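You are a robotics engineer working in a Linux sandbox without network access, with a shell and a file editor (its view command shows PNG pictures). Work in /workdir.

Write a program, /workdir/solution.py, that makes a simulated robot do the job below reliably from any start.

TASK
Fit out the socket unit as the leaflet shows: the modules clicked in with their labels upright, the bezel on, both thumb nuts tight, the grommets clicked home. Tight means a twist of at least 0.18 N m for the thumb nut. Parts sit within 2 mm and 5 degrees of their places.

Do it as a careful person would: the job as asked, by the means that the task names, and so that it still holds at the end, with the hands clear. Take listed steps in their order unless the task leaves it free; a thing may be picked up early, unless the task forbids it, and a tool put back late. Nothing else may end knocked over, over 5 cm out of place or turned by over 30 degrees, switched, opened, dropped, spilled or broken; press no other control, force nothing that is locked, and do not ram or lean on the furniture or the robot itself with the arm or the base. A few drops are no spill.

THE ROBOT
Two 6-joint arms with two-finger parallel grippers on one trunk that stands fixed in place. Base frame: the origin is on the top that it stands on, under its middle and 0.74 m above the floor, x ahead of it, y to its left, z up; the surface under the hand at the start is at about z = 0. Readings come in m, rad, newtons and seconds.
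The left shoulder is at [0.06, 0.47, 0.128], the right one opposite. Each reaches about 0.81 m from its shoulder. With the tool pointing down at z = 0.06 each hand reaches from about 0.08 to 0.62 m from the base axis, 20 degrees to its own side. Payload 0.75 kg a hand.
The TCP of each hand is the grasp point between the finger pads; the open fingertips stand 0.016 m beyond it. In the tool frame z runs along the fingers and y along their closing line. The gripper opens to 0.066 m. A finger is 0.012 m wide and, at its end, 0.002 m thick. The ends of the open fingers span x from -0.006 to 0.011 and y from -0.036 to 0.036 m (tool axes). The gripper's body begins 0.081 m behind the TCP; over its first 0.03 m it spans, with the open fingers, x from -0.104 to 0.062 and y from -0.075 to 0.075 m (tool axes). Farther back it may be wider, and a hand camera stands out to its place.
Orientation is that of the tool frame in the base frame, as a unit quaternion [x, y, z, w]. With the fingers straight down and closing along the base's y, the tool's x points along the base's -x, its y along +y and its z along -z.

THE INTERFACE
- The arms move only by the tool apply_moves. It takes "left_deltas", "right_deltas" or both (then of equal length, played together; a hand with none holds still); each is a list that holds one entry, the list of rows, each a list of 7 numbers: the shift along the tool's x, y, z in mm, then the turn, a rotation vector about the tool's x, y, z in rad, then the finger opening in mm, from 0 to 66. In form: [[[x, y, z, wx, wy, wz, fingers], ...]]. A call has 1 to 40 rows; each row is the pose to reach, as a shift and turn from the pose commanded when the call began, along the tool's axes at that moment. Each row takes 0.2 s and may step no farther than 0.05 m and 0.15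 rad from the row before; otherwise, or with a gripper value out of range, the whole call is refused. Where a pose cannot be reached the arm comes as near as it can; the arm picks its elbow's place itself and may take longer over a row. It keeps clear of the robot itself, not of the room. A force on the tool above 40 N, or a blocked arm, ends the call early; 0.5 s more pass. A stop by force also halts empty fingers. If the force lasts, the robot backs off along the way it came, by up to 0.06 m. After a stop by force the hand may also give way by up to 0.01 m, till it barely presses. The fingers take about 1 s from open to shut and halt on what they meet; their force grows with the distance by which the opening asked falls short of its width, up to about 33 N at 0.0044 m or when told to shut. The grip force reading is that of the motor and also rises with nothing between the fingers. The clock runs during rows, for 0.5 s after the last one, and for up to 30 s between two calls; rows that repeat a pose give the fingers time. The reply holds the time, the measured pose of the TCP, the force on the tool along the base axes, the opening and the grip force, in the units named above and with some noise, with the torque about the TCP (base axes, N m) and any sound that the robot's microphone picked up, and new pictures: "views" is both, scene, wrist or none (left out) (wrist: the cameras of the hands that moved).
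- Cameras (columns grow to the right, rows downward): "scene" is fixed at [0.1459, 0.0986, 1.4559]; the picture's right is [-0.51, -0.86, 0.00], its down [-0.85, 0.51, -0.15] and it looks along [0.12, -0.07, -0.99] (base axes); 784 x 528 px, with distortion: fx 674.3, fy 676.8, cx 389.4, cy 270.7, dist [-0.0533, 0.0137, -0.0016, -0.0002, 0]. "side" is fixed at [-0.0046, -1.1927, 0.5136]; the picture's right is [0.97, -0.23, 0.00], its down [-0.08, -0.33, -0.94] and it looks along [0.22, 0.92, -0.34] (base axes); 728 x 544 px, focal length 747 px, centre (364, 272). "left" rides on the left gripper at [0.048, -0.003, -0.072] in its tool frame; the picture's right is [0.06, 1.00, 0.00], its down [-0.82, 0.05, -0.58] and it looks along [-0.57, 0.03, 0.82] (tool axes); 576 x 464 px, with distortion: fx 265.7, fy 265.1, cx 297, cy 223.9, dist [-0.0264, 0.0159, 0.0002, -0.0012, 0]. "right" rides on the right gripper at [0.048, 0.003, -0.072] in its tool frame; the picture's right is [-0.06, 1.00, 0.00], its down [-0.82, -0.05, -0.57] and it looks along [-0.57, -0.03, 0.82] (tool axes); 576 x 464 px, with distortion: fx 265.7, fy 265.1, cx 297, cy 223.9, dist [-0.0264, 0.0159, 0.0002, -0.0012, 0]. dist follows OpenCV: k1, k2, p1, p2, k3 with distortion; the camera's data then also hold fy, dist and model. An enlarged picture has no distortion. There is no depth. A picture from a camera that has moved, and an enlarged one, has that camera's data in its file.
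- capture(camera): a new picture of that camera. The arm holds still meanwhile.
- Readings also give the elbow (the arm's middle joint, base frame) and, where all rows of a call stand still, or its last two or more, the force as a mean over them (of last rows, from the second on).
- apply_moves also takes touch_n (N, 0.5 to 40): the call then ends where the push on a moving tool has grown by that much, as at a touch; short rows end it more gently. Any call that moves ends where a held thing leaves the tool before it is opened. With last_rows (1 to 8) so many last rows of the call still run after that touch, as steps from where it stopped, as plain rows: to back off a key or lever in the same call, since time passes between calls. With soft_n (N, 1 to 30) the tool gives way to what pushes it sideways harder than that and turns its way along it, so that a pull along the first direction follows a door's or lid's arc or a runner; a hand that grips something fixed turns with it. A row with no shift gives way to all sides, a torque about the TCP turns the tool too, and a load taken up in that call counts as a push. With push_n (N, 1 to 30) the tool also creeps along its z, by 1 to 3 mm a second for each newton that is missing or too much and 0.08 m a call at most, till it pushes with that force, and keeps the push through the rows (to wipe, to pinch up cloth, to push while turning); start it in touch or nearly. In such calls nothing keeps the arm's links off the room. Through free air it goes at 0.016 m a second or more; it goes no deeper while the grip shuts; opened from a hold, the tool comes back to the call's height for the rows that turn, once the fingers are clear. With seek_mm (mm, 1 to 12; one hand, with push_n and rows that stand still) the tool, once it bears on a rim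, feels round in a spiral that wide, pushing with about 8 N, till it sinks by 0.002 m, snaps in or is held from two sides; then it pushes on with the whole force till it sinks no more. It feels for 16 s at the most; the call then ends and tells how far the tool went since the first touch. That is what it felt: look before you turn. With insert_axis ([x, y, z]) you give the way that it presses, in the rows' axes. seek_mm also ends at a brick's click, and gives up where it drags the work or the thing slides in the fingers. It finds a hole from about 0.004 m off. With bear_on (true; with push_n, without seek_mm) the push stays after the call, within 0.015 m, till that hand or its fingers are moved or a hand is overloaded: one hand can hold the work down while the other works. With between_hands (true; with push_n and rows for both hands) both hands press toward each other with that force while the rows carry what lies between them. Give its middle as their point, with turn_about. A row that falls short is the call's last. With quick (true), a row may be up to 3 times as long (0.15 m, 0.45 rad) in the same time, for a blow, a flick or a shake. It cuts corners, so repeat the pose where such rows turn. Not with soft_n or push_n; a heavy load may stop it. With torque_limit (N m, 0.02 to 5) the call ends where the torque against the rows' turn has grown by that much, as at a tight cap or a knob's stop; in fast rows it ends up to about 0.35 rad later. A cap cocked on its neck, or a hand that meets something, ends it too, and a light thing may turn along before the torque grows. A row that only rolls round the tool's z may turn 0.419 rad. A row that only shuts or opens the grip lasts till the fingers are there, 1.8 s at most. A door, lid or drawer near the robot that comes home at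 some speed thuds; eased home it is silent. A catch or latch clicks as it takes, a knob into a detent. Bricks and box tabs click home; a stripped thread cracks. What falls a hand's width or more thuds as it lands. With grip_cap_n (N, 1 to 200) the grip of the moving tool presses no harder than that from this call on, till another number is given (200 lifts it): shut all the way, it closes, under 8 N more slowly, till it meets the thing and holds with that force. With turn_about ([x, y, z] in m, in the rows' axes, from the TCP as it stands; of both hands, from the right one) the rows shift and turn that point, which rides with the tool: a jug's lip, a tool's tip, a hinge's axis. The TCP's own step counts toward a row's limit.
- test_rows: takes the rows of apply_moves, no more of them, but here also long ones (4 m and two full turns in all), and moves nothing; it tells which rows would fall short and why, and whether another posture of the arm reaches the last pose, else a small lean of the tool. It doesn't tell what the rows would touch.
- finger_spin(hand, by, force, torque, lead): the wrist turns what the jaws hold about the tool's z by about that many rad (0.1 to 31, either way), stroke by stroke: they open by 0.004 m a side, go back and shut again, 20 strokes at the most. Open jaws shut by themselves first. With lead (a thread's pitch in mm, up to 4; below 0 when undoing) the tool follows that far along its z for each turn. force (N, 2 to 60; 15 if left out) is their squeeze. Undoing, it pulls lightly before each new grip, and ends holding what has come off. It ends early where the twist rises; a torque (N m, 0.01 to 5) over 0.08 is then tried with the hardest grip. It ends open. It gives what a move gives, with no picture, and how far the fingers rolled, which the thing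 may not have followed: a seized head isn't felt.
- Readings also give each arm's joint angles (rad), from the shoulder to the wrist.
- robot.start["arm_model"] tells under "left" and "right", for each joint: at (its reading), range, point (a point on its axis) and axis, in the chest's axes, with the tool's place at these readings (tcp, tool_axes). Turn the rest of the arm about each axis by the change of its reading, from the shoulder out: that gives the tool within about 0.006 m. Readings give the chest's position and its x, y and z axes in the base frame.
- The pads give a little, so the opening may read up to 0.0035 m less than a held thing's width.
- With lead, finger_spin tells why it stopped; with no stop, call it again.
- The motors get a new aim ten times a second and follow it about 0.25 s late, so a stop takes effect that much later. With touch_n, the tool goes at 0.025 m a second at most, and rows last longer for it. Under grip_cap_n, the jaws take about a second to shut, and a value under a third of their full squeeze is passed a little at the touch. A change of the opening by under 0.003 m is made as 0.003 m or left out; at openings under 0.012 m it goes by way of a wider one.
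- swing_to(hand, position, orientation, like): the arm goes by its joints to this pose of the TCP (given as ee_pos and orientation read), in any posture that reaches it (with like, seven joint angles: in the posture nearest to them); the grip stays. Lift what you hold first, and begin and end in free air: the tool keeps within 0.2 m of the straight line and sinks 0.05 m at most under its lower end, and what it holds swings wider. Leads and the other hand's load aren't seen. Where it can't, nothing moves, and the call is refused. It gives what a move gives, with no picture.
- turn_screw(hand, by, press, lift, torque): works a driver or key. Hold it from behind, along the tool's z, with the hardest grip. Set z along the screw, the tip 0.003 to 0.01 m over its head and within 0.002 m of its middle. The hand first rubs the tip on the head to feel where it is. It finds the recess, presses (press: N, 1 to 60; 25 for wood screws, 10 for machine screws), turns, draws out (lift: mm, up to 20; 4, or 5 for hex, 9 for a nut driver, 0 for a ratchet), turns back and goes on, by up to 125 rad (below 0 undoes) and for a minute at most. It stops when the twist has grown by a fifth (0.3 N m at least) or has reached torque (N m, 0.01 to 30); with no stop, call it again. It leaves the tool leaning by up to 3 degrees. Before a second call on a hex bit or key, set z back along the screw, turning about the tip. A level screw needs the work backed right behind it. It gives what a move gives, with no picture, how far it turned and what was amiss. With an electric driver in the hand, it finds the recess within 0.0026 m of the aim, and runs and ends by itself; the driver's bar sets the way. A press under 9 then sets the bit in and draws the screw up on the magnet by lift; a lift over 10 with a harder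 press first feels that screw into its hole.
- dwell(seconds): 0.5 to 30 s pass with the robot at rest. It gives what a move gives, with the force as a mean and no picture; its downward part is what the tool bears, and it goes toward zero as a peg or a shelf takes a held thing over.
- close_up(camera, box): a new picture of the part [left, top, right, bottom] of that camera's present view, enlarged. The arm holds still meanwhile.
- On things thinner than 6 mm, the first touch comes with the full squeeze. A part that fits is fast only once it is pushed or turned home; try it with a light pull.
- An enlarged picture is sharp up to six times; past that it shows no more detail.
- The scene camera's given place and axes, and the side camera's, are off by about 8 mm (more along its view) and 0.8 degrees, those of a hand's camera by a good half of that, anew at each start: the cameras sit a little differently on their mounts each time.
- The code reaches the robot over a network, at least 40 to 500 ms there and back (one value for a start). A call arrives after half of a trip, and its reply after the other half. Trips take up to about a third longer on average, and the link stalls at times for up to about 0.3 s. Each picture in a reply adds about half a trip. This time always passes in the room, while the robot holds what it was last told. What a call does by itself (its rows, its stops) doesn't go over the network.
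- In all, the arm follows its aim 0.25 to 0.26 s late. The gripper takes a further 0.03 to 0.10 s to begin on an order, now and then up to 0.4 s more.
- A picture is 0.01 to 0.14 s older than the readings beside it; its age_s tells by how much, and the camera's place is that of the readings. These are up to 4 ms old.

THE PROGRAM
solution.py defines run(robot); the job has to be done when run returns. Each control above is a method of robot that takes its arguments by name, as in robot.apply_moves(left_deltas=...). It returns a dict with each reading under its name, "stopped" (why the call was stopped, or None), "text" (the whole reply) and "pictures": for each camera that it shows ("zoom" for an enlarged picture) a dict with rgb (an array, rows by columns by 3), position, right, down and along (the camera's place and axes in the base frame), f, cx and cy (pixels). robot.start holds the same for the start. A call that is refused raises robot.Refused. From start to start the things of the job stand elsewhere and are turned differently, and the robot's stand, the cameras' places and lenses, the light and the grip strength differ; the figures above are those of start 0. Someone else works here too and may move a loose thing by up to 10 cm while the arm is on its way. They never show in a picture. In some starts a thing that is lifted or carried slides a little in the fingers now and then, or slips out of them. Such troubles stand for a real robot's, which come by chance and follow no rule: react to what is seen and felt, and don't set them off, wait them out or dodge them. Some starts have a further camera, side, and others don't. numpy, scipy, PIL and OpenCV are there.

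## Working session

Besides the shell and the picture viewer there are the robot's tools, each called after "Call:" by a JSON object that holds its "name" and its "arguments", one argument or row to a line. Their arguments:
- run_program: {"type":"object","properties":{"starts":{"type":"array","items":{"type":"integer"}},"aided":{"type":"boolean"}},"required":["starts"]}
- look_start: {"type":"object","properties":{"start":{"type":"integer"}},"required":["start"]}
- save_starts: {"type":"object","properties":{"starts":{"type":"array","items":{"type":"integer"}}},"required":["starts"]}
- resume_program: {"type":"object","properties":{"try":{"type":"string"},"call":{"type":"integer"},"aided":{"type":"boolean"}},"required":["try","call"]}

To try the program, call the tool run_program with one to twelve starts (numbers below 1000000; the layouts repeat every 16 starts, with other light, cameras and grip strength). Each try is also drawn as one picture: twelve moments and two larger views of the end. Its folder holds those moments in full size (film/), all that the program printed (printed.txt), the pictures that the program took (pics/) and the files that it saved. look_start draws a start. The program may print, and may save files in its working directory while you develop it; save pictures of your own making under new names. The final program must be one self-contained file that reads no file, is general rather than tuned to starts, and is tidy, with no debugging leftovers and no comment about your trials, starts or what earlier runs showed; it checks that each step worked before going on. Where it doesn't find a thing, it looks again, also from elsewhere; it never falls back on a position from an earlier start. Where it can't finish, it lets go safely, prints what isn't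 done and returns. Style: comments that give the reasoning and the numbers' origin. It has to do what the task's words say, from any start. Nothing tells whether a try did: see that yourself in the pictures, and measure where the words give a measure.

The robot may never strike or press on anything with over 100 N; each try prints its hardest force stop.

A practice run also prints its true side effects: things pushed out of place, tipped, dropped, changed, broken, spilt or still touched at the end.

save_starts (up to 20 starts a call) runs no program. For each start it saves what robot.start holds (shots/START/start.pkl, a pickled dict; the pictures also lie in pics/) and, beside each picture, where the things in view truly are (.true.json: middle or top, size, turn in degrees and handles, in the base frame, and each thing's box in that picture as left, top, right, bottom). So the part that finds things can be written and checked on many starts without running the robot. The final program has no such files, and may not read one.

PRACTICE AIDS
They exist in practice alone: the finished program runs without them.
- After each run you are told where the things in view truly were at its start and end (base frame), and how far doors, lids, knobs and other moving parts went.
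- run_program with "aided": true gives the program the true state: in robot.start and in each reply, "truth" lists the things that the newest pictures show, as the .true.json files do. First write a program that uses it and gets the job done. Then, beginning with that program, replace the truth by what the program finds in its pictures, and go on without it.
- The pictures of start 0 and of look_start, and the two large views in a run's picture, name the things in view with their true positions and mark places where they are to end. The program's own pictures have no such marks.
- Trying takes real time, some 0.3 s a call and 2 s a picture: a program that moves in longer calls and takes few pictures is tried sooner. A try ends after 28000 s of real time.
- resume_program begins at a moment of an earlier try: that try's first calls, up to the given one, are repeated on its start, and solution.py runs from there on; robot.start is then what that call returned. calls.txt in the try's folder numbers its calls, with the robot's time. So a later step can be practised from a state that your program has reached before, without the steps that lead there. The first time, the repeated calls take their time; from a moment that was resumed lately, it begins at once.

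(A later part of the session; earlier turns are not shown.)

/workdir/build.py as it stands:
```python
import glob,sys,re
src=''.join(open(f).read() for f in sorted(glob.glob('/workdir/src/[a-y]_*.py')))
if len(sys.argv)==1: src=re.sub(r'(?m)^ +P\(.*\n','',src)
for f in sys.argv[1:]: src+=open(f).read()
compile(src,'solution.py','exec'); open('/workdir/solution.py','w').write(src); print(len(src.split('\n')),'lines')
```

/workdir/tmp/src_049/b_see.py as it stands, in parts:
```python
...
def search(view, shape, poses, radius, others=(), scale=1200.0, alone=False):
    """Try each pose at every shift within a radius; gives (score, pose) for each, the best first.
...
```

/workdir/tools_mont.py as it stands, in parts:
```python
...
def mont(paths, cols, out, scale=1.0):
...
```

Call:
{"name": "resume_program", "arguments": {
  "try": "049_start126",
  "call": 173
}}

```text
start 126: the program ran to its end; ended at 617 s after 88 calls; force stops 0; side effects: none; picture: runs/052_start126/film.png
truly, at the start (base frame, m): socket unit housing middle [0.129, 0.07, 0.033], turned -90.0 degrees; bezel middle [0.336, -0.047, 0.019], turned -92.0 degrees; mains socket module middle [0.52, 0.244, 0.02], turned -46.0 degrees; mains socket module middle [0.255, 0.374, 0.02], turned 8.0 degrees; switch module middle [0.364, 0.201, 0.02], turned -3.0 degrees; charging module middle [0.131, -0.199, 0.011], turned -126.0 degrees; laptop module middle [0.452, -0.187, 0.011], turned -170.0 degrees; video module middle [0.435, 0.225, 0.011], turned -162.0 degrees; network module middle [0.35, -0.241, 0.011], turned 132.0 degrees; network module middle [0.235, -0.228, 0.011], turned 13.0 degrees; audio module middle [0.307, -0.328, 0.011], turned -43.0 degrees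; thumb nut middle [0.138, -0.335, 0.007], turned -106.0 degrees; cable grommet middle [0.253, 0.153, 0.014], turned -54.0 degrees; thumb nut middle [0.092, -0.105, 0.007], turned -128.0 degrees; cable grommet middle [0.251, 0.226, 0.014], turned -101.0 degrees; bezel rest middle [0.336, -0.047, 0.007], turned -92.0 degrees
truly, at the end (base frame, m): socket unit housing middle [0.129, 0.07, 0.033], turned -90.0 degrees; bezel middle [0.336, -0.047, 0.019], turned -92.0 degrees; mains socket module middle [0.153, 0.07, 0.035], turned -90.0 degrees; mains socket module middle [0.153, 0.116, 0.035], turned -90.0 degrees; switch module middle [0.364, 0.201, 0.02], turned -3.0 degrees; charging module middle [0.131, -0.199, 0.011], turned -126.0 degrees; laptop module middle [0.452, -0.187, 0.011], turned -170.0 degrees; video module middle [0.435, 0.225, 0.011], turned -162.0 degrees; network module middle [0.35, -0.241, 0.011], turned 132.0 degrees; network module middle [0.235, -0.228, 0.011], turned 13.0 degrees; audio module middle [0.307, -0.328, 0.011], turned -43.0 degrees; thumb nut middle [0.138, -0.335, 0.007], turned -106.0 degrees; cable grommet middle [0.253, 0.153, 0.014], turned -54.0 degrees; thumb nut middle [0.092, -0.105, 0.007], turned -128.0 degrees; cable grommet middle [0.251, 0.226, 0.014], turned -101.0 degrees
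[True, True, False, False, False, False, False, False, False, False, False, False, False, False]
```

```bash
cd /workdir && cat runs/052_start126/printed.txt; cat runs/052_start126/out.txt | cut -c1-170 | head -70
```

```text
[True, True, False, False, False, False, False, False, False, False, False, False, False, False]
    1 measure second mains module 0.10 [30.99 -2.91 -3.24  0.13 -0.01 -7.78]
    2 askew second mains module 0.40 [  52.1    -3.3   -52.86 -141.17    0.89  -54.43]
Trying anew: the second mains module isn't where it was.
    3 lying second mains module 0.68 [564.63 254.9   19.43]
    4 lying second mains module 0.49 [565.39 253.98  22.04]
    5 lying second mains module 0.49 [565.58 254.13  21.8 ]
    6 lying second mains module 0.46 [578.55 265.02  19.48]
    7 askew second mains module 0.53 [465.61 154.97  79.83]
    8 lying second mains module 0.73 [569.79 253.22  17.63]
    9 lying second mains module 0.46 [567.71 252.19  19.65]
    10 lying second mains module 0.47 [567.2  251.99  20.27]
    11 second_look second mains module 0.75 [-0.97 -0.65  1.26  0.41 -0.16  0.26]
Trying anew: no way was found to take the second mains module to its place.
    12 measure second mains module 0.75 [-0.94 -0.61  1.01  0.34 -0.12  0.26]
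   face second mains module 3.6077 4.7563
Trying anew: the second mains module had to be dragged into the open.
    13 lying second mains module 0.75 [507.65 258.68  19.45]
    14 lying second mains module 0.48 [506.08 256.69  21.94]
    15 lying second mains module 0.47 [506.24 256.74  21.71]
    16 lying second mains module 0.47 [520.   268.11  19.5 ]
    17 measure second mains module 0.78 [ 3.11 -1.57 -0.74 -0.21 -0.34  0.05]
   face second mains module 3.7428 4.9643
   grip 0.0444 0.0453
    18 inspect 0.72 [-0.27 -0.13  3.4  -0.66 -0.53  0.46]
second mains module left 41 0 None
    19 measure_housing housing 0.71 [-0.8   0.14 -0.53 -0.69  0.22 -0.19]
    20 inspect 0.72 [-0.11 -0.14  0.02  0.14 -0.11  0.04]
    21 track_housing 0.63 [ 0.1   0.65 -0.56  0.05 -0.11 -0.11]
   lined 0.043 0.0012
    22 inspect 0.70 [-0.12 -0.11  0.09  0.27 -0.06  0.04]
    23 track_housing 0.61 [ 0.19 -0.03 -0.07 -0.03 -0.03 -0.15]
   lined 0.033 0.0005
   lower 0.022 [-0.43 -0.18 28.13 -3.13  1.69  1.01] [ 0.5 -1.1 15.6]
   seek [ 0.12  0.72 17.89] [ 0.4 -0.5 -0.4] 
   lower 0.0115 [ 0.07  0.17 13.16  0.79 -0.13  0.49] [-0.4  3.2  5.2]
    24 inspect 0.72 [-0.09 -0.17 -1.31  0.29 -0.67  0.04]
   in 12.2496
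    25 measure_housing housing 0.74 [ 0.17 -0.4   0.33  0.02  0.18  0.27]
    26 proud 0.61 [-0.14 -0.34 12.13  0.36 -0.28 -0.17]
    27 proud 0.75 [-0.1  -0.32  6.56  0.19 -0.27 -0.21]
    28 proud 0.74 [-0.11 -0.32  1.08  0.21 -0.25 -0.21]
    29 proud 0.74 [-0.11 -0.32 -4.4   0.21 -0.24 -0.21]
    30 proud 0.74 [-0.12 -0.32 -9.88  0.21 -0.23 -0.21]
    31 proud 0.42 [-2.12  1.7  -2.22 -1.5  -0.52 -0.38]
   proud [ 0.61 12.13  0.75 12.06  0.74 12.08  0.74 12.1   0.74 12.12  0.42 25.28]
   lower 0.0091 [ 0.22  0.14 11.88 -4.26 -0.84 -0.21] [0.8 2.1 9.6]
   press left 13 [ 0.12  0.24 10.7  -2.26 -0.9   1.77] [ 1.5 -6.5 18. ] 
   press left 16 [ 0.12  0.24 10.3  -2.27 -0.92  3.75] [-0.2 -4.4 20.2] 
   press left 19 [-0.19  0.35  9.08 -4.28 -0.88  3.67] [ 1.4 -7.9 27. ] 
   press left 22 [-0.19  0.56  0.27  7.68 -1.    7.48] [ 1.8 -7.  14.7] heard: snap
   press left 25 [-0.3   0.56 -0.06  3.68 -0.89  5.41] [ 2.9 -7.4 36.6] 
```

View /workdir/runs/052_start126/film.png

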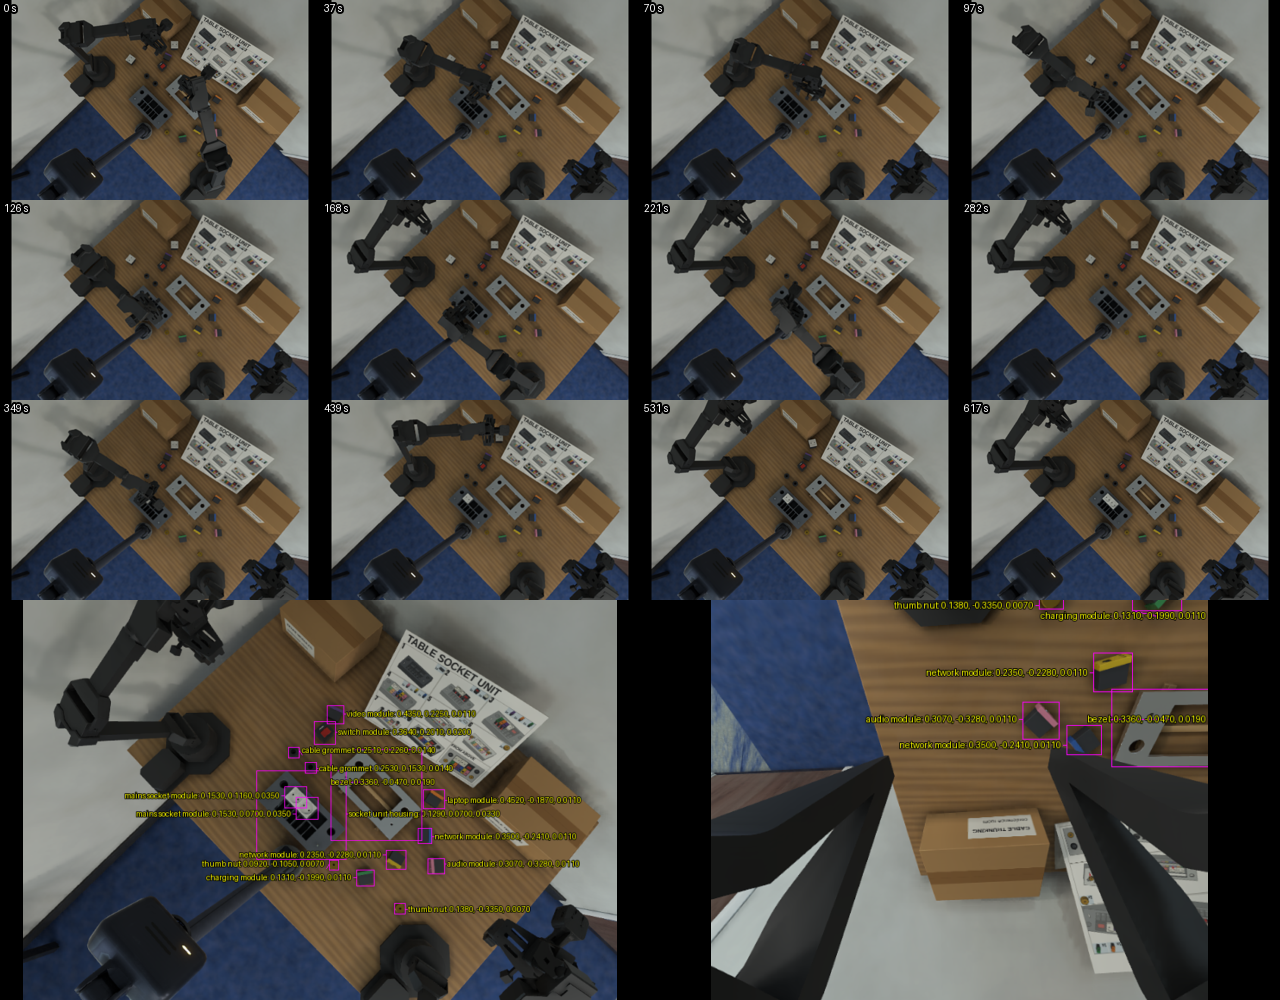

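```bash
cd /workdir && python build.py && python tmp/unused.py solution.py; grep -n "P(" solution.py | head; wc -l solution.py; cp solution.py tmp/solution_053.py; rm -rf tmp/src_053; cp -r src tmp/src_053
```

```text
2285 lines
unused: ['run', '_']
undefined: set()
2284 solution.py
```

Call:
{"name": "run_program", "arguments": {
  "starts": [128,129,130,131,132,133,134,135,136,137,138,139]
}}

```text
start 128: the program ran to its end; ended at 1773 s after 1067 calls; force stops 0; side effects: none; picture: runs/053_start128/film.png
truly, at the start (base frame, m): socket unit housing middle [0.206, -0.048, 0.033], turned 140.0 degrees; bezel middle [0.458, 0.002, 0.019], turned -80.0 degrees; mains socket module middle [0.275, 0.257, 0.02], turned -133.0 degrees; mains socket module middle [0.38, 0.399, 0.02], turned -103.0 degrees; switch module middle [0.354, 0.246, 0.02], turned 59.0 degrees; charging module middle [0.387, -0.336, 0.011], turned -89.0 degrees; laptop module middle [0.476, -0.189, 0.011], turned 85.0 degrees; video module middle [0.458, 0.206, 0.011], turned -99.0 degrees; network module middle [0.241, -0.355, 0.011], turned 166.0 degrees; network module middle [0.248, -0.265, 0.011], turned -1.0 degrees; audio module middle [0.463, -0.319, 0.011], turned -67.0 degrees; thumb nut middle [0.127, -0.274, 0.007], turned 79.0 degrees; cable grommet middle [0.527, 0.295, 0.014], turned -19.0 degrees; thumb nut middle [0.42, -0.388, 0.007], turned 173.0 degrees; cable grommet middle [0.294, 0.121, 0.014], turned 79.0 degrees; bezel rest middle [0.458, 0.002, 0.007], turned -80.0 degrees
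truly, at the end (base frame, m): socket unit housing middle [0.206, -0.048, 0.033], turned 140.0 degrees; bezel middle [0.206, -0.048, 0.05], turned 140.0 degrees; mains socket module middle [0.226, -0.095, 0.035], turned 140.0 degrees; mains socket module middle [0.191, -0.066, 0.035], turned -40.0 degrees; switch module middle [0.156, -0.036, 0.035], turned 140.0 degrees; charging module middle [0.265, -0.067, 0.035], turned 140.0 degrees; laptop module middle [0.248, -0.052, 0.035], turned 140.0 degrees; video module middle [0.23, -0.037, 0.035], turned 140.0 degrees; network module middle [0.213, -0.023, 0.035], turned 140.0 degrees; network module middle [0.195, -0.008, 0.035], turned 140.0 degrees; audio module middle [0.177, 0.007, 0.035], turned 140.0 degrees; thumb nut middle [0.303, -0.088, 0.061], turned -49.0 degrees; cable grommet middle [0.113, -0.004, 0.049], turned -83.0 degrees; thumb nut middle [0.15, 0.04, 0.061], turned -170.0 degrees; cable grommet middle [0.266, -0.132, 0.049], turned 64.0 degrees
Trying anew: the laptop module has caught on its way in.
Trying anew: the right arm fell short of its goal.
The socket unit is fitted out.

start 129: the program ran to its end; ended at 1963 s after 1095 calls; force stops 0; side effects: none; picture: runs/053_start129/film.png
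truly, at the start (base frame, m): socket unit housing middle [0.235, -0.08, 0.033], turned -88.0 degrees; bezel middle [0.46, -0.16, 0.019], turned -79.0 degrees; mains socket module middle [0.368, 0.058, 0.02], turned 4.0 degrees; mains socket module middle [0.225, 0.126, 0.02], turned 81.0 degrees; switch module middle [0.34, 0.282, 0.02], turned -88.0 degrees; charging module middle [0.366, -0.526, 0.011], turned -54.0 degrees; laptop module middle [0.213, -0.351, 0.011], turned -91.0 degrees; video module middle [0.431, 0.142, 0.011], turned -37.0 degrees; network module middle [0.285, -0.279, 0.011], turned 37.0 degrees; network module middle [0.47, -0.47, 0.011], turned 169.0 degrees; audio module middle [0.098, -0.239, 0.011], turned 37.0 degrees; thumb nut middle [0.421, -0.351, 0.007], turned -179.0 degrees; cable grommet middle [0.454, 0.052, 0.014], turned 45.0 degrees; thumb nut middle [0.404, -0.449, 0.007], turned 90.0 degrees; cable grommet middle [0.541, 0.091, 0.014], turned 140.0 degrees; module carton middle [0.675, 0.33, 0.055], turned -93.0 degrees
truly, at the end (base frame, m): socket unit housing middle [0.235, -0.08, 0.033], turned -88.0 degrees; bezel middle [0.235, -0.079, 0.05], turned -89.0 degrees; mains socket module middle [0.257, -0.033, 0.035], turned -88.0 degrees; mains socket module middle [0.258, -0.079, 0.035], turned 92.0 degrees; switch module middle [0.26, -0.125, 0.035], turned -88.0 degrees; charging module middle [0.209, -0.023, 0.035], turned -88.0 degrees; laptop module middle [0.21, -0.046, 0.035], turned -88.0 degrees; video module middle [0.211, -0.069, 0.035], turned -88.0 degrees; network module middle [0.212, -0.092, 0.035], turned -88.0 degrees; network module middle [0.212, -0.115, 0.035], turned -88.0 degrees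; audio module middle [0.213, -0.138, 0.035], turned -88.0 degrees; thumb nut middle [0.207, -0.181, 0.061], turned -168.0 degrees; cable grommet middle [0.258, 0.021, 0.049], turned 42.0 degrees; thumb nut middle [0.201, 0.019, 0.061], turned 86.0 degrees; cable grommet middle [0.264, -0.179, 0.049], turned 76.0 degrees
The socket unit is fitted out.

start 130: the program ran to its end; ended at 2011 s after 1059 calls; force stops 0; side effects: none; picture: runs/053_start130/film.png
truly, at the start (base frame, m): socket unit housing middle [0.164, 0.053, 0.033], turned 76.0 degrees; bezel middle [0.424, 0.091, 0.019], turned -93.0 degrees; mains socket module middle [0.47, 0.398, 0.02], turned -162.0 degrees; mains socket module middle [0.115, 0.269, 0.02], turned -70.0 degrees; switch module middle [0.343, 0.307, 0.02], turned -9.0 degrees; charging module middle [0.368, -0.133, 0.011], turned 59.0 degrees; laptop module middle [0.283, -0.128, 0.011], turned -156.0 degrees; video module middle [0.323, 0.383, 0.011], turned 155.0 degrees; network module middle [0.367, -0.232, 0.011], turned 144.0 degrees; network module middle [0.091, -0.287, 0.011], turned -86.0 degrees; audio module middle [0.089, -0.13, 0.011], turned 22.0 degrees; thumb nut middle [0.281, -0.266, 0.007], turned 41.0 degrees; cable grommet middle [0.494, 0.284, 0.014], turned -70.0 degrees; thumb nut middle [0.337, -0.336, 0.007], turned -133.0 degrees; cable grommet middle [0.273, 0.3, 0.014], turned -32.0 degrees; bezel rest middle [0.424, 0.091, 0.007], turned -93.0 degrees
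truly, at the end (base frame, m): socket unit housing middle [0.164, 0.053, 0.033], turned 76.0 degrees; bezel middle [0.163, 0.054, 0.05], turned 76.0 degrees; mains socket module middle [0.141, 0.059, 0.035], turned 76.0 degrees; mains socket module middle [0.13, 0.014, 0.035], turned -104.0 degrees; switch module middle [0.153, 0.104, 0.035], turned 76.0 degrees; charging module middle [0.173, -0.008, 0.035], turned 76.0 degrees; laptop module middle [0.178, 0.014, 0.035], turned 76.0 degrees; video module middle [0.184, 0.036, 0.035], turned 76.0 degrees; network module middle [0.19, 0.059, 0.035], turned 76.0 degrees; network module middle [0.195, 0.081, 0.035], turned 76.0 degrees; audio module middle [0.201, 0.103, 0.035], turned 76.0 degrees; thumb nut middle [0.219, 0.143, 0.061], turned 38.0 degrees; cable grommet middle [0.163, 0.157, 0.049], turned 180.0 degrees; thumb nut middle [0.17, -0.051, 0.061], turned -118.0 degrees; cable grommet middle [0.114, -0.037, 0.049], turned -76.0 degrees
The socket unit is fitted out.

start 131: the program ran to its end; ended at 2298 s after 1137 calls; force stops 0; side effects: none; picture: runs/053_start131/film.png
truly, at the start (base frame, m): socket unit housing middle [0.176, -0.069, 0.033], turned -88.0 degrees; bezel middle [0.443, 0.035, 0.019], turned -82.0 degrees; mains socket module middle [0.377, 0.245, 0.02], turned 48.0 degrees; mains socket module middle [0.133, 0.144, 0.02], turned 52.0 degrees; switch module middle [0.204, 0.386, 0.02], turned -108.0 degrees; charging module middle [0.472, -0.408, 0.011], turned -67.0 degrees; laptop module middle [0.402, -0.168, 0.011], turned 78.0 degrees; video module middle [0.136, 0.256, 0.011], turned 6.0 degrees; network module middle [0.485, -0.242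, 0.011], turned 99.0 degrees; network module middle [0.374, -0.31, 0.011], turned 103.0 degrees; audio module middle [0.273, -0.367, 0.011], turned -167.0 degrees; thumb nut middle [0.328, -0.148, 0.007], turned -82.0 degrees; cable grommet middle [0.295, 0.135, 0.014], turned 7.0 degrees; thumb nut middle [0.337, -0.222, 0.007], turned -56.0 degrees; cable grommet middle [0.511, 0.336, 0.014], turned -96.0 degrees; bezel rest middle [0.443, 0.035, 0.007], turned -82.0 degrees
truly, at the end (base frame, m): socket unit housing middle [0.176, -0.069, 0.033], turned -88.0 degrees; bezel middle [0.175, -0.07, 0.05], turned -88.0 degrees; mains socket module middle [0.199, -0.068, 0.035], turned 92.0 degrees; mains socket module middle [0.198, -0.022, 0.035], turned 92.0 degrees; switch module middle [0.201, -0.114, 0.035], turned -88.0 degrees; charging module middle [0.15, -0.013, 0.035], turned -88.0 degrees; laptop module middle [0.151, -0.036, 0.035], turned -88.0 degrees; video module middle [0.152, -0.059, 0.035], turned -88.0 degrees; network module middle [0.153, -0.082, 0.035], turned -88.0 degrees; network module middle [0.154, -0.105, 0.035], turned -88.0 degrees; audio module middle [0.154, -0.128, 0.035], turned -88.0 degrees; thumb nut middle [0.148, -0.17, 0.061], turned -107.0 degrees; cable grommet middle [0.205, -0.168, 0.049], turned 15.0 degrees; thumb nut middle [0.141, 0.03, 0.061], turned -58.0 degrees; cable grommet middle [0.198, 0.032, 0.049], turned -152.0 degrees
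Trying anew: the left arm was stopped: stopped in row 4 (left hand): the held thing left the tool; the commanded pose is now the measured one.
The socket unit is fitted out.

start 132: the program ran to its end; ended at 1831 s after 1044 calls; force stops 0; side effects: none; picture: runs/053_start132/film.png
truly, at the start (base frame, m): socket unit housing middle [0.128, 0.05, 0.033], turned -90.0 degrees; bezel middle [0.406, -0.023, 0.019], turned -83.0 degrees; mains socket module middle [0.056, 0.238, 0.02], turned 152.0 degrees; mains socket module middle [0.244, 0.345, 0.02], turned -175.0 degrees; switch module middle [0.474, 0.185, 0.02], turned 70.0 degrees; charging module middle [0.28, -0.159, 0.011], turned 87.0 degrees; laptop module middle [0.428, -0.401, 0.011], turned 109.0 degrees; video module middle [0.358, 0.208, 0.011], turned -2.0 degrees; network module middle [0.159, -0.325, 0.011], turned -152.0 degrees; network module middle [0.274, 0.049, 0.011], turned 90.0 degrees; audio module middle [0.318, -0.259, 0.011], turned -51.0 degrees; thumb nut middle [0.466, -0.264, 0.007], turned -158.0 degrees; cable grommet middle [0.443, 0.365, 0.014], turned -153.0 degrees; thumb nut middle [0.175, -0.131, 0.007], turned -161.0 degrees; cable grommet middle [0.366, 0.269, 0.014], turned -97.0 degrees; bezel rest middle [0.406, -0.023, 0.007], turned -83.0 degrees
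truly, at the end (base frame, m): socket unit housing middle [0.128, 0.05, 0.033], turned -90.0 degrees; bezel middle [0.128, 0.051, 0.05], turned -90.0 degrees; mains socket module middle [0.151, 0.096, 0.035], turned 90.0 degrees; mains socket module middle [0.152, 0.05, 0.035], turned 90.0 degrees; switch module middle [0.152, 0.004, 0.035], turned -90.0 degrees; charging module middle [0.104, 0.107, 0.035], turned -90.0 degrees; laptop module middle [0.104, 0.084, 0.035], turned -90.0 degrees; video module middle [0.105, 0.061, 0.035], turned -90.0 degrees; network module middle [0.105, 0.038, 0.035], turned -90.0 degrees; network module middle [0.105, 0.015, 0.035], turned -90.0 degrees; audio module middle [0.105, -0.008, 0.035], turned -90.0 degrees; thumb nut middle [0.097, 0.15, 0.061], turned 7.0 degrees; cable grommet middle [0.154, 0.15, 0.049], turned 154.0 degrees; thumb nut middle [0.098, -0.05, 0.061], turned -165.0 degrees; cable grommet middle [0.155, -0.05, 0.049], turned -165.0 degrees
Trying anew: the laptop module isn't where it was.
The socket unit is fitted out.

start 133: the program ran to its end; ended at 1842 s after 1104 calls; force stops 1, the hardest at 41 N; side effects: none; picture: runs/053_start133/film.png
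truly, at the start (base frame, m): socket unit housing middle [0.171, -0.148, 0.033], turned 85.0 degrees; bezel middle [0.456, -0.051, 0.019], turned -89.0 degrees; mains socket module middle [0.462, 0.365, 0.02], turned 78.0 degrees; mains socket module middle [0.227, 0.238, 0.02], turned -173.0 degrees; switch module middle [0.207, 0.084, 0.02], turned -44.0 degrees; charging module middle [0.301, -0.266, 0.011], turned 26.0 degrees; laptop module middle [0.174, -0.351, 0.011], turned -137.0 degrees; video module middle [0.451, 0.183, 0.011], turned 171.0 degrees; network module middle [0.55, -0.228, 0.011], turned -53.0 degrees; network module middle [0.318, -0.156, 0.011], turned -144.0 degrees; audio module middle [0.309, -0.021, 0.011], turned 100.0 degrees; thumb nut middle [0.353, -0.42, 0.007], turned -24.0 degrees; cable grommet middle [0.316, 0.04, 0.014], turned 52.0 degrees; thumb nut middle [0.51, -0.307, 0.007], turned -19.0 degrees; cable grommet middle [0.294, 0.125, 0.014], turned -3.0 degrees; bezel rest middle [0.456, -0.051, 0.007], turned -89.0 degrees
truly, at the end (base frame, m): socket unit housing middle [0.171, -0.148, 0.033], turned 85.0 degrees; bezel middle [0.171, -0.149, 0.05], turned 85.0 degrees; mains socket module middle [0.148, -0.146, 0.035], turned -94.0 degrees; mains socket module middle [0.144, -0.192, 0.035], turned 85.0 degrees; switch module middle [0.151, -0.101, 0.035], turned 86.0 degrees; charging module middle [0.19, -0.208, 0.035], turned 86.0 degrees; laptop module middle [0.192, -0.185, 0.035], turned 85.0 degrees; video module middle [0.193, -0.162, 0.035], turned 86.0 degrees; network module middle [0.195, -0.139, 0.035], turned 85.0 degrees; network module middle [0.197, -0.116, 0.035], turned 86.0 degrees;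 audio module middle [0.199, -0.093, 0.035], turned 85.0 degrees; thumb nut middle [0.194, -0.251, 0.061], turned -41.0 degrees; cable grommet middle [0.153, -0.047, 0.049], turned 16.0 degrees; thumb nut middle [0.21, -0.051, 0.061], turned -99.0 degrees; cable grommet middle [0.137, -0.246, 0.049], turned -18.0 degrees
Trying anew: the right arm was stopped: stopped in row 18 (right hand): the held thing left the tool; the commanded pose is now the measured one.
The socket unit is fitted out.

start 134: the program ran to its end; ended at 1944 s after 1101 calls; force stops 0; side effects: none; picture: runs/053_start134/film.png
truly, at the start (base frame, m): socket unit housing middle [0.195, 0.004, 0.033], turned -109.0 degrees; bezel middle [0.428, 0.083, 0.019], turned -92.0 degrees; mains socket module middle [0.2, 0.31, 0.02], turned -124.0 degrees; mains socket module middle [0.291, 0.321, 0.02], turned -24.0 degrees; switch module middle [0.289, 0.209, 0.02], turned 120.0 degrees; charging module middle [0.149, -0.316, 0.011], turned -72.0 degrees; laptop module middle [0.177, -0.215, 0.011], turned -116.0 degrees; video module middle [0.048, 0.119, 0.011], turned 104.0 degrees; network module middle [0.369, -0.122, 0.011], turned 61.0 degrees; network module middle [0.31, -0.326, 0.011], turned -142.0 degrees; audio module middle [0.49, -0.099, 0.011], turned -84.0 degrees; thumb nut middle [0.251, -0.186, 0.007], turned 72.0 degrees; cable grommet middle [0.395, 0.261, 0.014], turned -150.0 degrees; thumb nut middle [0.375, -0.226, 0.007], turned 137.0 degrees; cable grommet middle [0.29, 0.459, 0.014], turned 29.0 degrees; bezel rest middle [0.428, 0.083, 0.007], turned -92.0 degrees
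truly, at the end (base frame, m): socket unit housing middle [0.194, 0.004, 0.033], turned -109.0 degrees; bezel middle [0.194, 0.004, 0.05], turned -109.0 degrees; mains socket module middle [0.232, 0.04, 0.035], turned -109.0 degrees; mains socket module middle [0.217, -0.004, 0.035], turned -109.0 degrees; switch module middle [0.201, -0.047, 0.035], turned -109.0 degrees; charging module middle [0.191, 0.066, 0.035], turned -109.0 degrees; laptop module middle [0.184, 0.044, 0.035], turned -109.0 degrees; video module middle [0.176, 0.023, 0.035], turned -109.0 degrees; network module middle [0.168, 0.001, 0.035], turned -109.0 degrees; network module middle [0.161, -0.021, 0.035], turned -109.0 degrees; audio module middle [0.153, -0.042, 0.035], turned -109.0 degrees; thumb nut middle [0.132, -0.08, 0.061], turned 3.0 degrees; cable grommet middle [0.252, 0.09, 0.049], turned 180.0 degrees; thumb nut middle [0.198, 0.109, 0.061], turned 138.0 degrees; cable grommet middle [0.186, -0.099, 0.049], turned -35.0 degrees
Trying anew: the fingers missed the second mains module.
The socket unit is fitted out.

start 135: the program ran to its end; ended at 2297 s after 1140 calls; force stops 0; side effects: none; picture: runs/053_start135/film.png
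truly, at the start (base frame, m): socket unit housing middle [0.147, 0.015, 0.033], turned 97.0 degrees; bezel middle [0.421, 0.04, 0.019], turned -87.0 degrees; mains socket module middle [0.332, 0.367, 0.02], turned 9.0 degrees; mains socket module middle [0.374, 0.273, 0.02], turned -129.0 degrees; switch module middle [0.236, 0.227, 0.02], turned -135.0 degrees; charging module middle [0.177, -0.257, 0.011], turned 67.0 degrees; laptop module middle [0.279, -0.06, 0.011], turned 34.0 degrees; video module middle [0.41, 0.398, 0.011], turned 19.0 degrees; network module middle [0.242, -0.328, 0.011], turned 96.0 degrees; network module middle [0.319, -0.246, 0.011], turned 81.0 degrees; audio module middle [0.393, -0.344, 0.011], turned -175.0 degrees; thumb nut middle [0.074, -0.171, 0.007], turned 62.0 degrees; cable grommet middle [0.12, 0.238, 0.014], turned -99.0 degrees; thumb nut middle [0.344, -0.131, 0.007], turned -105.0 degrees; cable grommet middle [0.137, 0.3, 0.014], turned 142.0 degrees; bezel rest middle [0.421, 0.04, 0.007], turned -87.0 degrees
truly, at the end (base frame, m): socket unit housing middle [0.147, 0.015, 0.033], turned 97.0 degrees; bezel middle [0.147, 0.015, 0.05], turned 97.0 degrees; mains socket module middle [0.123, 0.012, 0.035], turned -83.0 degrees; mains socket module middle [0.129, -0.034, 0.035], turned 97.0 degrees; switch module middle [0.118, 0.057, 0.035], turned 97.0 degrees; charging module middle [0.177, -0.039, 0.035], turned 97.0 degrees; laptop module middle [0.174, -0.016, 0.035], turned 97.0 degrees; video module middle [0.171, 0.006, 0.035], turned 97.0 degrees; network module middle [0.169, 0.029, 0.035], turned 97.0 degrees; network module middle [0.166, 0.052, 0.035], turned 97.0 degrees; audio module middle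 [0.163, 0.075, 0.035], turned 97.0 degrees; thumb nut middle [0.165, 0.118, 0.061], turned 8.0 degrees; cable grommet middle [0.133, -0.088, 0.049], turned -129.0 degrees; thumb nut middle [0.19, -0.08, 0.061], turned -121.0 degrees; cable grommet middle [0.108, 0.111, 0.049], turned 115.0 degrees
Trying anew: the laptop module isn't where it was.
The socket unit is fitted out.

start 136: the program ran to its end; ended at 1956 s after 1139 calls; force stops 0; side effects: none; picture: runs/053_start136/film.png
truly, at the start (base frame, m): socket unit housing middle [0.21, 0.065, 0.033], turned 89.0 degrees; bezel middle [0.428, 0.01, 0.019], turned -108.0 degrees; mains socket module middle [0.267, 0.436, 0.02], turned 3.0 degrees; mains socket module middle [0.105, 0.273, 0.02], turned -143.0 degrees; switch module middle [0.457, 0.479, 0.02], turned -73.0 degrees; charging module middle [0.167, -0.133, 0.011], turned 12.0 degrees; laptop module middle [0.461, -0.266, 0.011], turned 173.0 degrees; video module middle [0.289, 0.249, 0.011], turned -57.0 degrees; network module middle [0.312, -0.183, 0.011], turned 109.0 degrees; network module middle [0.49, -0.192, 0.011], turned -14.0 degrees; audio module middle [0.219, -0.279, 0.011], turned 49.0 degrees; thumb nut middle [0.239, -0.116, 0.007], turned -133.0 degrees; cable grommet middle [0.455, 0.245, 0.014], turned -6.0 degrees; thumb nut middle [0.403, -0.214, 0.007], turned 36.0 degrees; cable grommet middle [0.391, 0.253, 0.014], turned -62.0 degrees; bezel rest middle [0.428, 0.01, 0.007], turned -108.0 degrees
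truly, at the end (base frame, m): socket unit housing middle [0.21, 0.065, 0.033], turned 89.0 degrees; bezel middle [0.21, 0.065, 0.05], turned 89.0 degrees; mains socket module middle [0.186, 0.065, 0.035], turned -91.0 degrees; mains socket module middle [0.186, 0.019, 0.035], turned -91.0 degrees; switch module middle [0.187, 0.111, 0.035], turned 89.0 degrees; charging module middle [0.232, 0.007, 0.035], turned 89.0 degrees; laptop module middle [0.233, 0.03, 0.035], turned 89.0 degrees; video module middle [0.233, 0.053, 0.035], turned 89.0 degrees; network module middle [0.234, 0.076, 0.035], turned 89.0 degrees; network module middle [0.234, 0.099, 0.035], turned 89.0 degrees; audio module middle [0.235, 0.122, 0.035], turned 89.0 degrees; thumb nut middle [0.239, -0.036, 0.061], turned 167.0 degrees; cable grommet middle [0.182, -0.035, 0.049], turned -69.0 degrees; thumb nut middle [0.243, 0.164, 0.061], turned -23.0 degrees; cable grommet middle [0.186, 0.165, 0.049], turned -96.0 degrees
Trying anew: the audio module isn't where it was.
The socket unit is fitted out.

start 137: the program ran to its end; ended at 2408 s after 1137 calls; force stops 0; side effects: none; picture: runs/053_start137/film.png
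truly, at the start (base frame, m): socket unit housing middle [0.232, -0.009, 0.033], turned -85.0 degrees; bezel middle [0.419, 0.064, 0.019], turned -95.0 degrees; mains socket module middle [0.144, 0.283, 0.02], turned 150.0 degrees; mains socket module middle [0.093, 0.117, 0.02], turned 50.0 degrees; switch module middle [0.401, 0.336, 0.02], turned -158.0 degrees; charging module middle [0.194, -0.255, 0.011], turned -8.0 degrees; laptop module middle [0.166, -0.353, 0.011], turned -12.0 degrees; video module middle [0.282, 0.191, 0.011], turned -44.0 degrees; network module middle [0.322, -0.213, 0.011], turned -137.0 degrees; network module middle [0.3, -0.38, 0.011], turned -101.0 degrees; audio module middle [0.461, -0.126, 0.011], turned -52.0 degrees; thumb nut middle [0.387, -0.148, 0.007], turned 77.0 degrees; cable grommet middle [0.394, 0.432, 0.014], turned 56.0 degrees; thumb nut middle [0.313, -0.283, 0.007], turned 155.0 degrees; cable grommet middle [0.312, 0.358, 0.014], turned -151.0 degrees; bezel rest middle [0.419, 0.064, 0.007], turned -95.0 degrees
truly, at the end (base frame, m): socket unit housing middle [0.232, -0.009, 0.033], turned -85.0 degrees; bezel middle [0.231, -0.009, 0.05], turned -85.0 degrees; mains socket module middle [0.255, -0.007, 0.035], turned 95.0 degrees; mains socket module middle [0.251, 0.039, 0.035], turned 95.0 degrees; switch module middle [0.259, -0.053, 0.035], turned -85.0 degrees; charging module middle [0.203, 0.046, 0.035], turned -85.0 degrees; laptop module middle [0.205, 0.023, 0.035], turned -85.0 degrees; video module middle [0.207, 0.0, 0.035], turned -85.0 degrees; network module middle [0.209, -0.023, 0.035], turned -85.0 degrees; network module middle [0.211, -0.046, 0.035], turned -85.0 degrees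; audio module middle [0.213, -0.068, 0.035], turned -85.0 degrees; thumb nut middle [0.209, -0.111, 0.061], turned 84.0 degrees; cable grommet middle [0.266, -0.107, 0.049], turned -26.0 degrees; thumb nut middle [0.192, 0.088, 0.061], turned -70.0 degrees; cable grommet middle [0.249, 0.093, 0.049], turned -167.0 degrees
The socket unit is fitted out.

start 138: the program ran to its end; ended at 2515 s after 1327 calls; force stops 0; side effects: none; picture: runs/053_start138/film.png
truly, at the start (base frame, m): socket unit housing middle [0.159, 0.045, 0.033], turned -105.0 degrees; bezel middle [0.374, -0.025, 0.019], turned -94.0 degrees; mains socket module middle [0.299, 0.184, 0.02], turned -177.0 degrees; mains socket module middle [0.367, 0.154, 0.02], turned -97.0 degrees; switch module middle [0.039, 0.303, 0.02], turned -149.0 degrees; charging module middle [0.251, -0.162, 0.011], turned 95.0 degrees; laptop module middle [0.229, -0.357, 0.011], turned -46.0 degrees; video module middle [0.403, 0.262, 0.011], turned -93.0 degrees; network module middle [0.066, -0.198, 0.011], turned -25.0 degrees; network module middle [0.415, -0.335, 0.011], turned -84.0 degrees; audio module middle [0.142, -0.207, 0.011], turned 176.0 degrees; thumb nut middle [0.233, -0.249, 0.007], turned -61.0 degrees; cable grommet middle [0.006, 0.164, 0.014], turned -65.0 degrees; thumb nut middle [0.325, -0.247, 0.007], turned 79.0 degrees; cable grommet middle [0.255, 0.368, 0.014], turned -127.0 degrees; bezel rest middle [0.374, -0.025, 0.007], turned -94.0 degrees
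truly, at the end (base frame, m): socket unit housing middle [0.159, 0.043, 0.033], turned -104.0 degrees; bezel middle [0.159, 0.043, 0.05], turned -105.0 degrees; mains socket module middle [0.193, 0.081, 0.035], turned 76.0 degrees; mains socket module middle [0.181, 0.037, 0.035], turned -105.0 degrees; switch module middle [0.17, -0.008, 0.035], turned -104.0 degrees; charging module middle [0.15, 0.104, 0.035], turned -104.0 degrees; laptop module middle [0.144, 0.082, 0.035], turned -104.0 degrees; video module middle [0.139, 0.06, 0.035], turned -104.0 degrees; network module middle [0.133, 0.037, 0.035], turned -104.0 degrees; network module middle [0.127, 0.015, 0.035], turned -104.0 degrees; audio module middle [0.121, -0.007, 0.035], turned -104.0 degrees; thumb nut middle [0.153, 0.147, 0.061], turned -102.0 degrees; cable grommet middle [0.159, -0.061, 0.049], turned -42.0 degrees; thumb nut middle [0.104, -0.046, 0.061], turned 48.0 degrees; cable grommet middle [0.209, 0.133, 0.049], turned -179.0 degrees
The socket unit is fitted out.

start 139: the program ran to its end; ended at 1786 s after 1126 calls; force stops 0; side effects: none; picture: runs/053_start139/film.png
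truly, at the start (base frame, m): socket unit housing middle [0.209, 0.077, 0.033], turned -64.0 degrees; bezel middle [0.45, 0.112, 0.019], turned -89.0 degrees; mains socket module middle [0.243, 0.462, 0.02], turned -137.0 degrees; mains socket module middle [0.298, 0.297, 0.02], turned -91.0 degrees; switch module middle [0.37, 0.291, 0.02], turned -86.0 degrees; charging module middle [0.39, -0.066, 0.011], turned 3.0 degrees; laptop module middle [0.228, -0.275, 0.011], turned -77.0 degrees; video module middle [0.261, 0.38, 0.011], turned 15.0 degrees; network module middle [0.46, -0.083, 0.011], turned -168.0 degrees; network module middle [0.233, -0.192, 0.011], turned 64.0 degrees; audio module middle [0.301, -0.296, 0.011], turned -174.0 degrees; thumb nut middle [0.346, -0.137, 0.007], turned 87.0 degrees; cable grommet middle [0.171, 0.28, 0.014], turned -177.0 degrees; thumb nut middle [0.373, -0.227, 0.007], turned -98.0 degrees; cable grommet middle [0.461, 0.487, 0.014], turned 3.0 degrees; bezel rest middle [0.45, 0.112, 0.007], turned -89.0 degrees
truly, at the end (base frame, m): socket unit housing middle [0.208, 0.077, 0.033], turned -64.0 degrees; bezel middle [0.208, 0.076, 0.05], turned -64.0 degrees; mains socket module middle [0.209, 0.129, 0.035], turned 116.0 degrees; mains socket module middle [0.23, 0.088, 0.035], turned -64.0 degrees; switch module middle [0.25, 0.046, 0.035], turned -64.0 degrees; charging module middle [0.162, 0.119, 0.035], turned -64.0 degrees; laptop module middle [0.172, 0.098, 0.035], turned -64.0 degrees; video module middle [0.182, 0.077, 0.035], turned -64.0 degrees; network module middle [0.192, 0.057, 0.035], turned -64.0 degrees; network module middle [0.203, 0.036, 0.035], turned -64.0 degrees; audio module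 middle [0.213, 0.015, 0.035], turned -64.0 degrees; thumb nut middle [0.137, 0.153, 0.061], turned 120.0 degrees; cable grommet middle [0.276, -0.001, 0.049], turned 172.0 degrees; thumb nut middle [0.225, -0.026, 0.061], turned -83.0 degrees; cable grommet middle [0.188, 0.178, 0.049], turned -76.0 degrees
The socket unit is fitted out.
```

View /workdir/runs/053_start131/film.png

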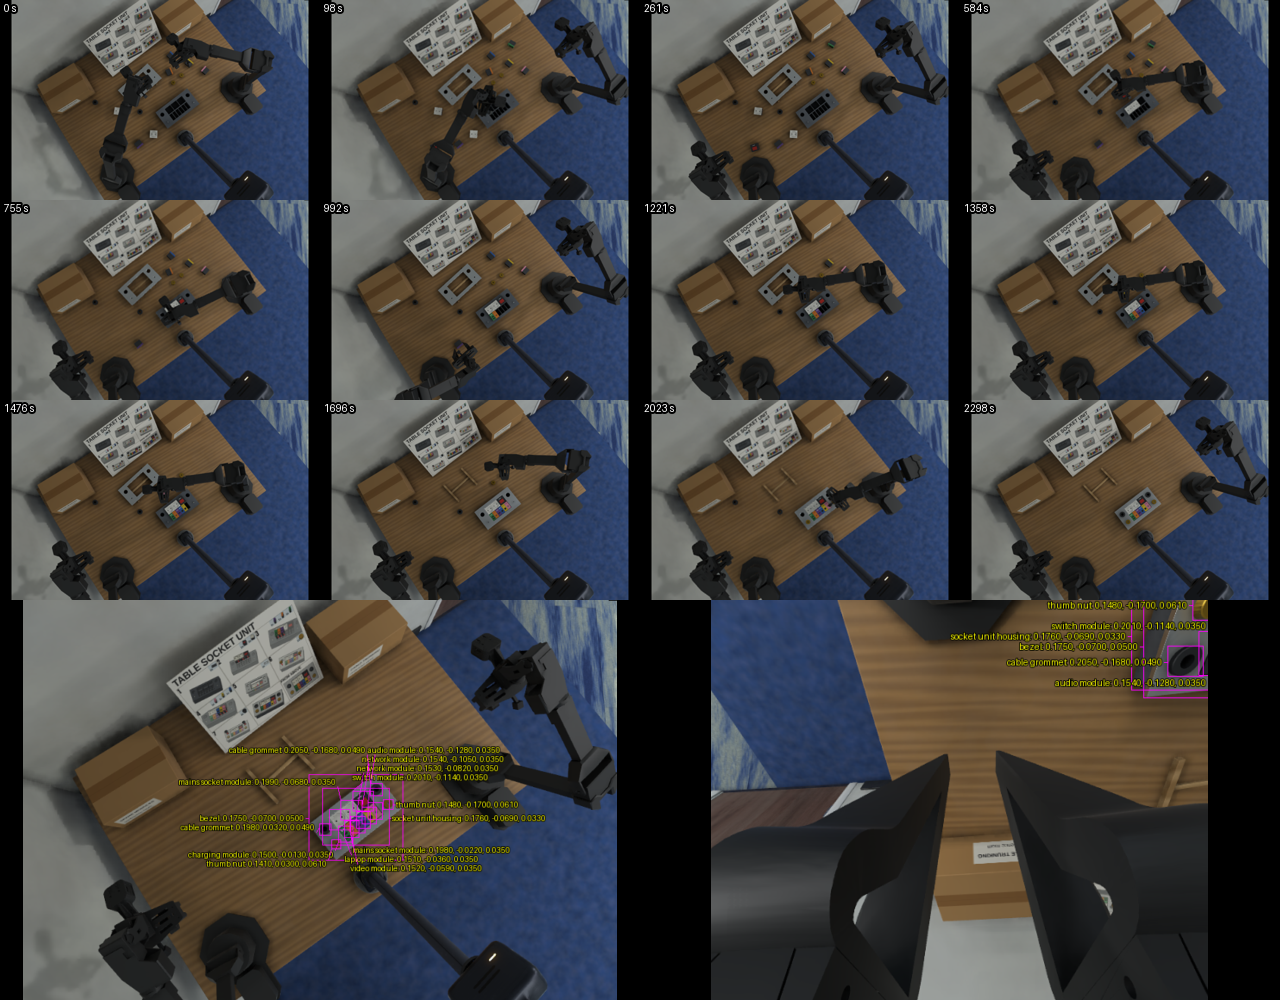

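```bash
cd /workdir && for s in 128 129 130 131 132 133 134 135 136 137 138 139; do ls runs/053_start$s/pics | grep png | tail -1; done; ls runs/053_start133/film; cat tools_mont.py; grep -n -i -E "trial|start [0-9]|earlier|debug|run [0-9]|tries|todo|print\(" solution.py
```

```text
961_zoom.png
974_zoom.png
952_zoom.png
995_zoom.png
920_zoom.png
999_zoom.png
991_zoom.png
997_zoom.png
999_zoom.png
998_zoom.png
995_zoom.png
964_zoom.png
00_0s.png
01_104s.png
02_210s.png
03_458s.png
04_623s.png
05_793s.png
06_936s.png
07_1113s.png
08_1218s.png
09_1381s.png
10_1542s.png
11_1842s.png
import sys, numpy as np, cv2
def mont(paths, cols, out, scale=1.0):
    ims=[cv2.imread(p) if isinstance(p,str) else p for p in paths]
    ims=[cv2.resize(i,None,fx=scale,fy=scale,interpolation=cv2.INTER_AREA if scale<1 else cv2.INTER_CUBIC) for i in ims]
    h=max(i.shape[0] for i in ims); w=max(i.shape[1] for i in ims)
    rows=(len(ims)+cols-1)//cols
    M=np.zeros((rows*h,cols*w,3),np.uint8)
    for k,i in enumerate(ims):
        M[(k//cols)*h:(k//cols)*h+i.shape[0],(k%cols)*w:(k%cols)*w+i.shape[1]]=i
    cv2.imwrite(out,M)
if __name__=='__main__':
    mont(sys.argv[4:],int(sys.argv[2]),sys.argv[1],float(sys.argv[3]))
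1312:def fit_near(view, thing, poses, radius, others, tries=3):
1320:    found = [T for _, T in search(view, shape, poses, radius, others, scale, alone)[:tries]]
2240:            print(f"Trying anew: {mishap}.")
2250:                    print(f"The {part.name if part.pose is None else self.housing.name} wasn't found.")
2284:        print("Not done: " + ", ".join(left) + "." if left else "The socket unit is fitted out.")
```

```bash
cd /workdir && cat > tmp/ends.py <<'EOF'
import sys,glob,os,re,cv2
sys.path.insert(0,'/workdir'); from tools_mont import mont
ims=[]
for d in sorted(glob.glob('/workdir/runs/%s_*'%sys.argv[1])):
    fs=sorted([f for f in glob.glob(d+'/pics/*.png') if re.search('(left|right).png',f)],key=lambda f:int(os.path.basename(f).split('_')[0]))
    im=cv2.imread(fs[-1]); im=(255*(im/255.)**.75).astype('u1')[20:400]; cv2.putText(im,d[-3:],(5,25),0,.9,(255,255,255),2); ims.append(im)
mont(ims,4,'/workdir/tmp/ends.png',0.6)
EOF
python tmp/ends.py 053
```

```text
(no output)
```

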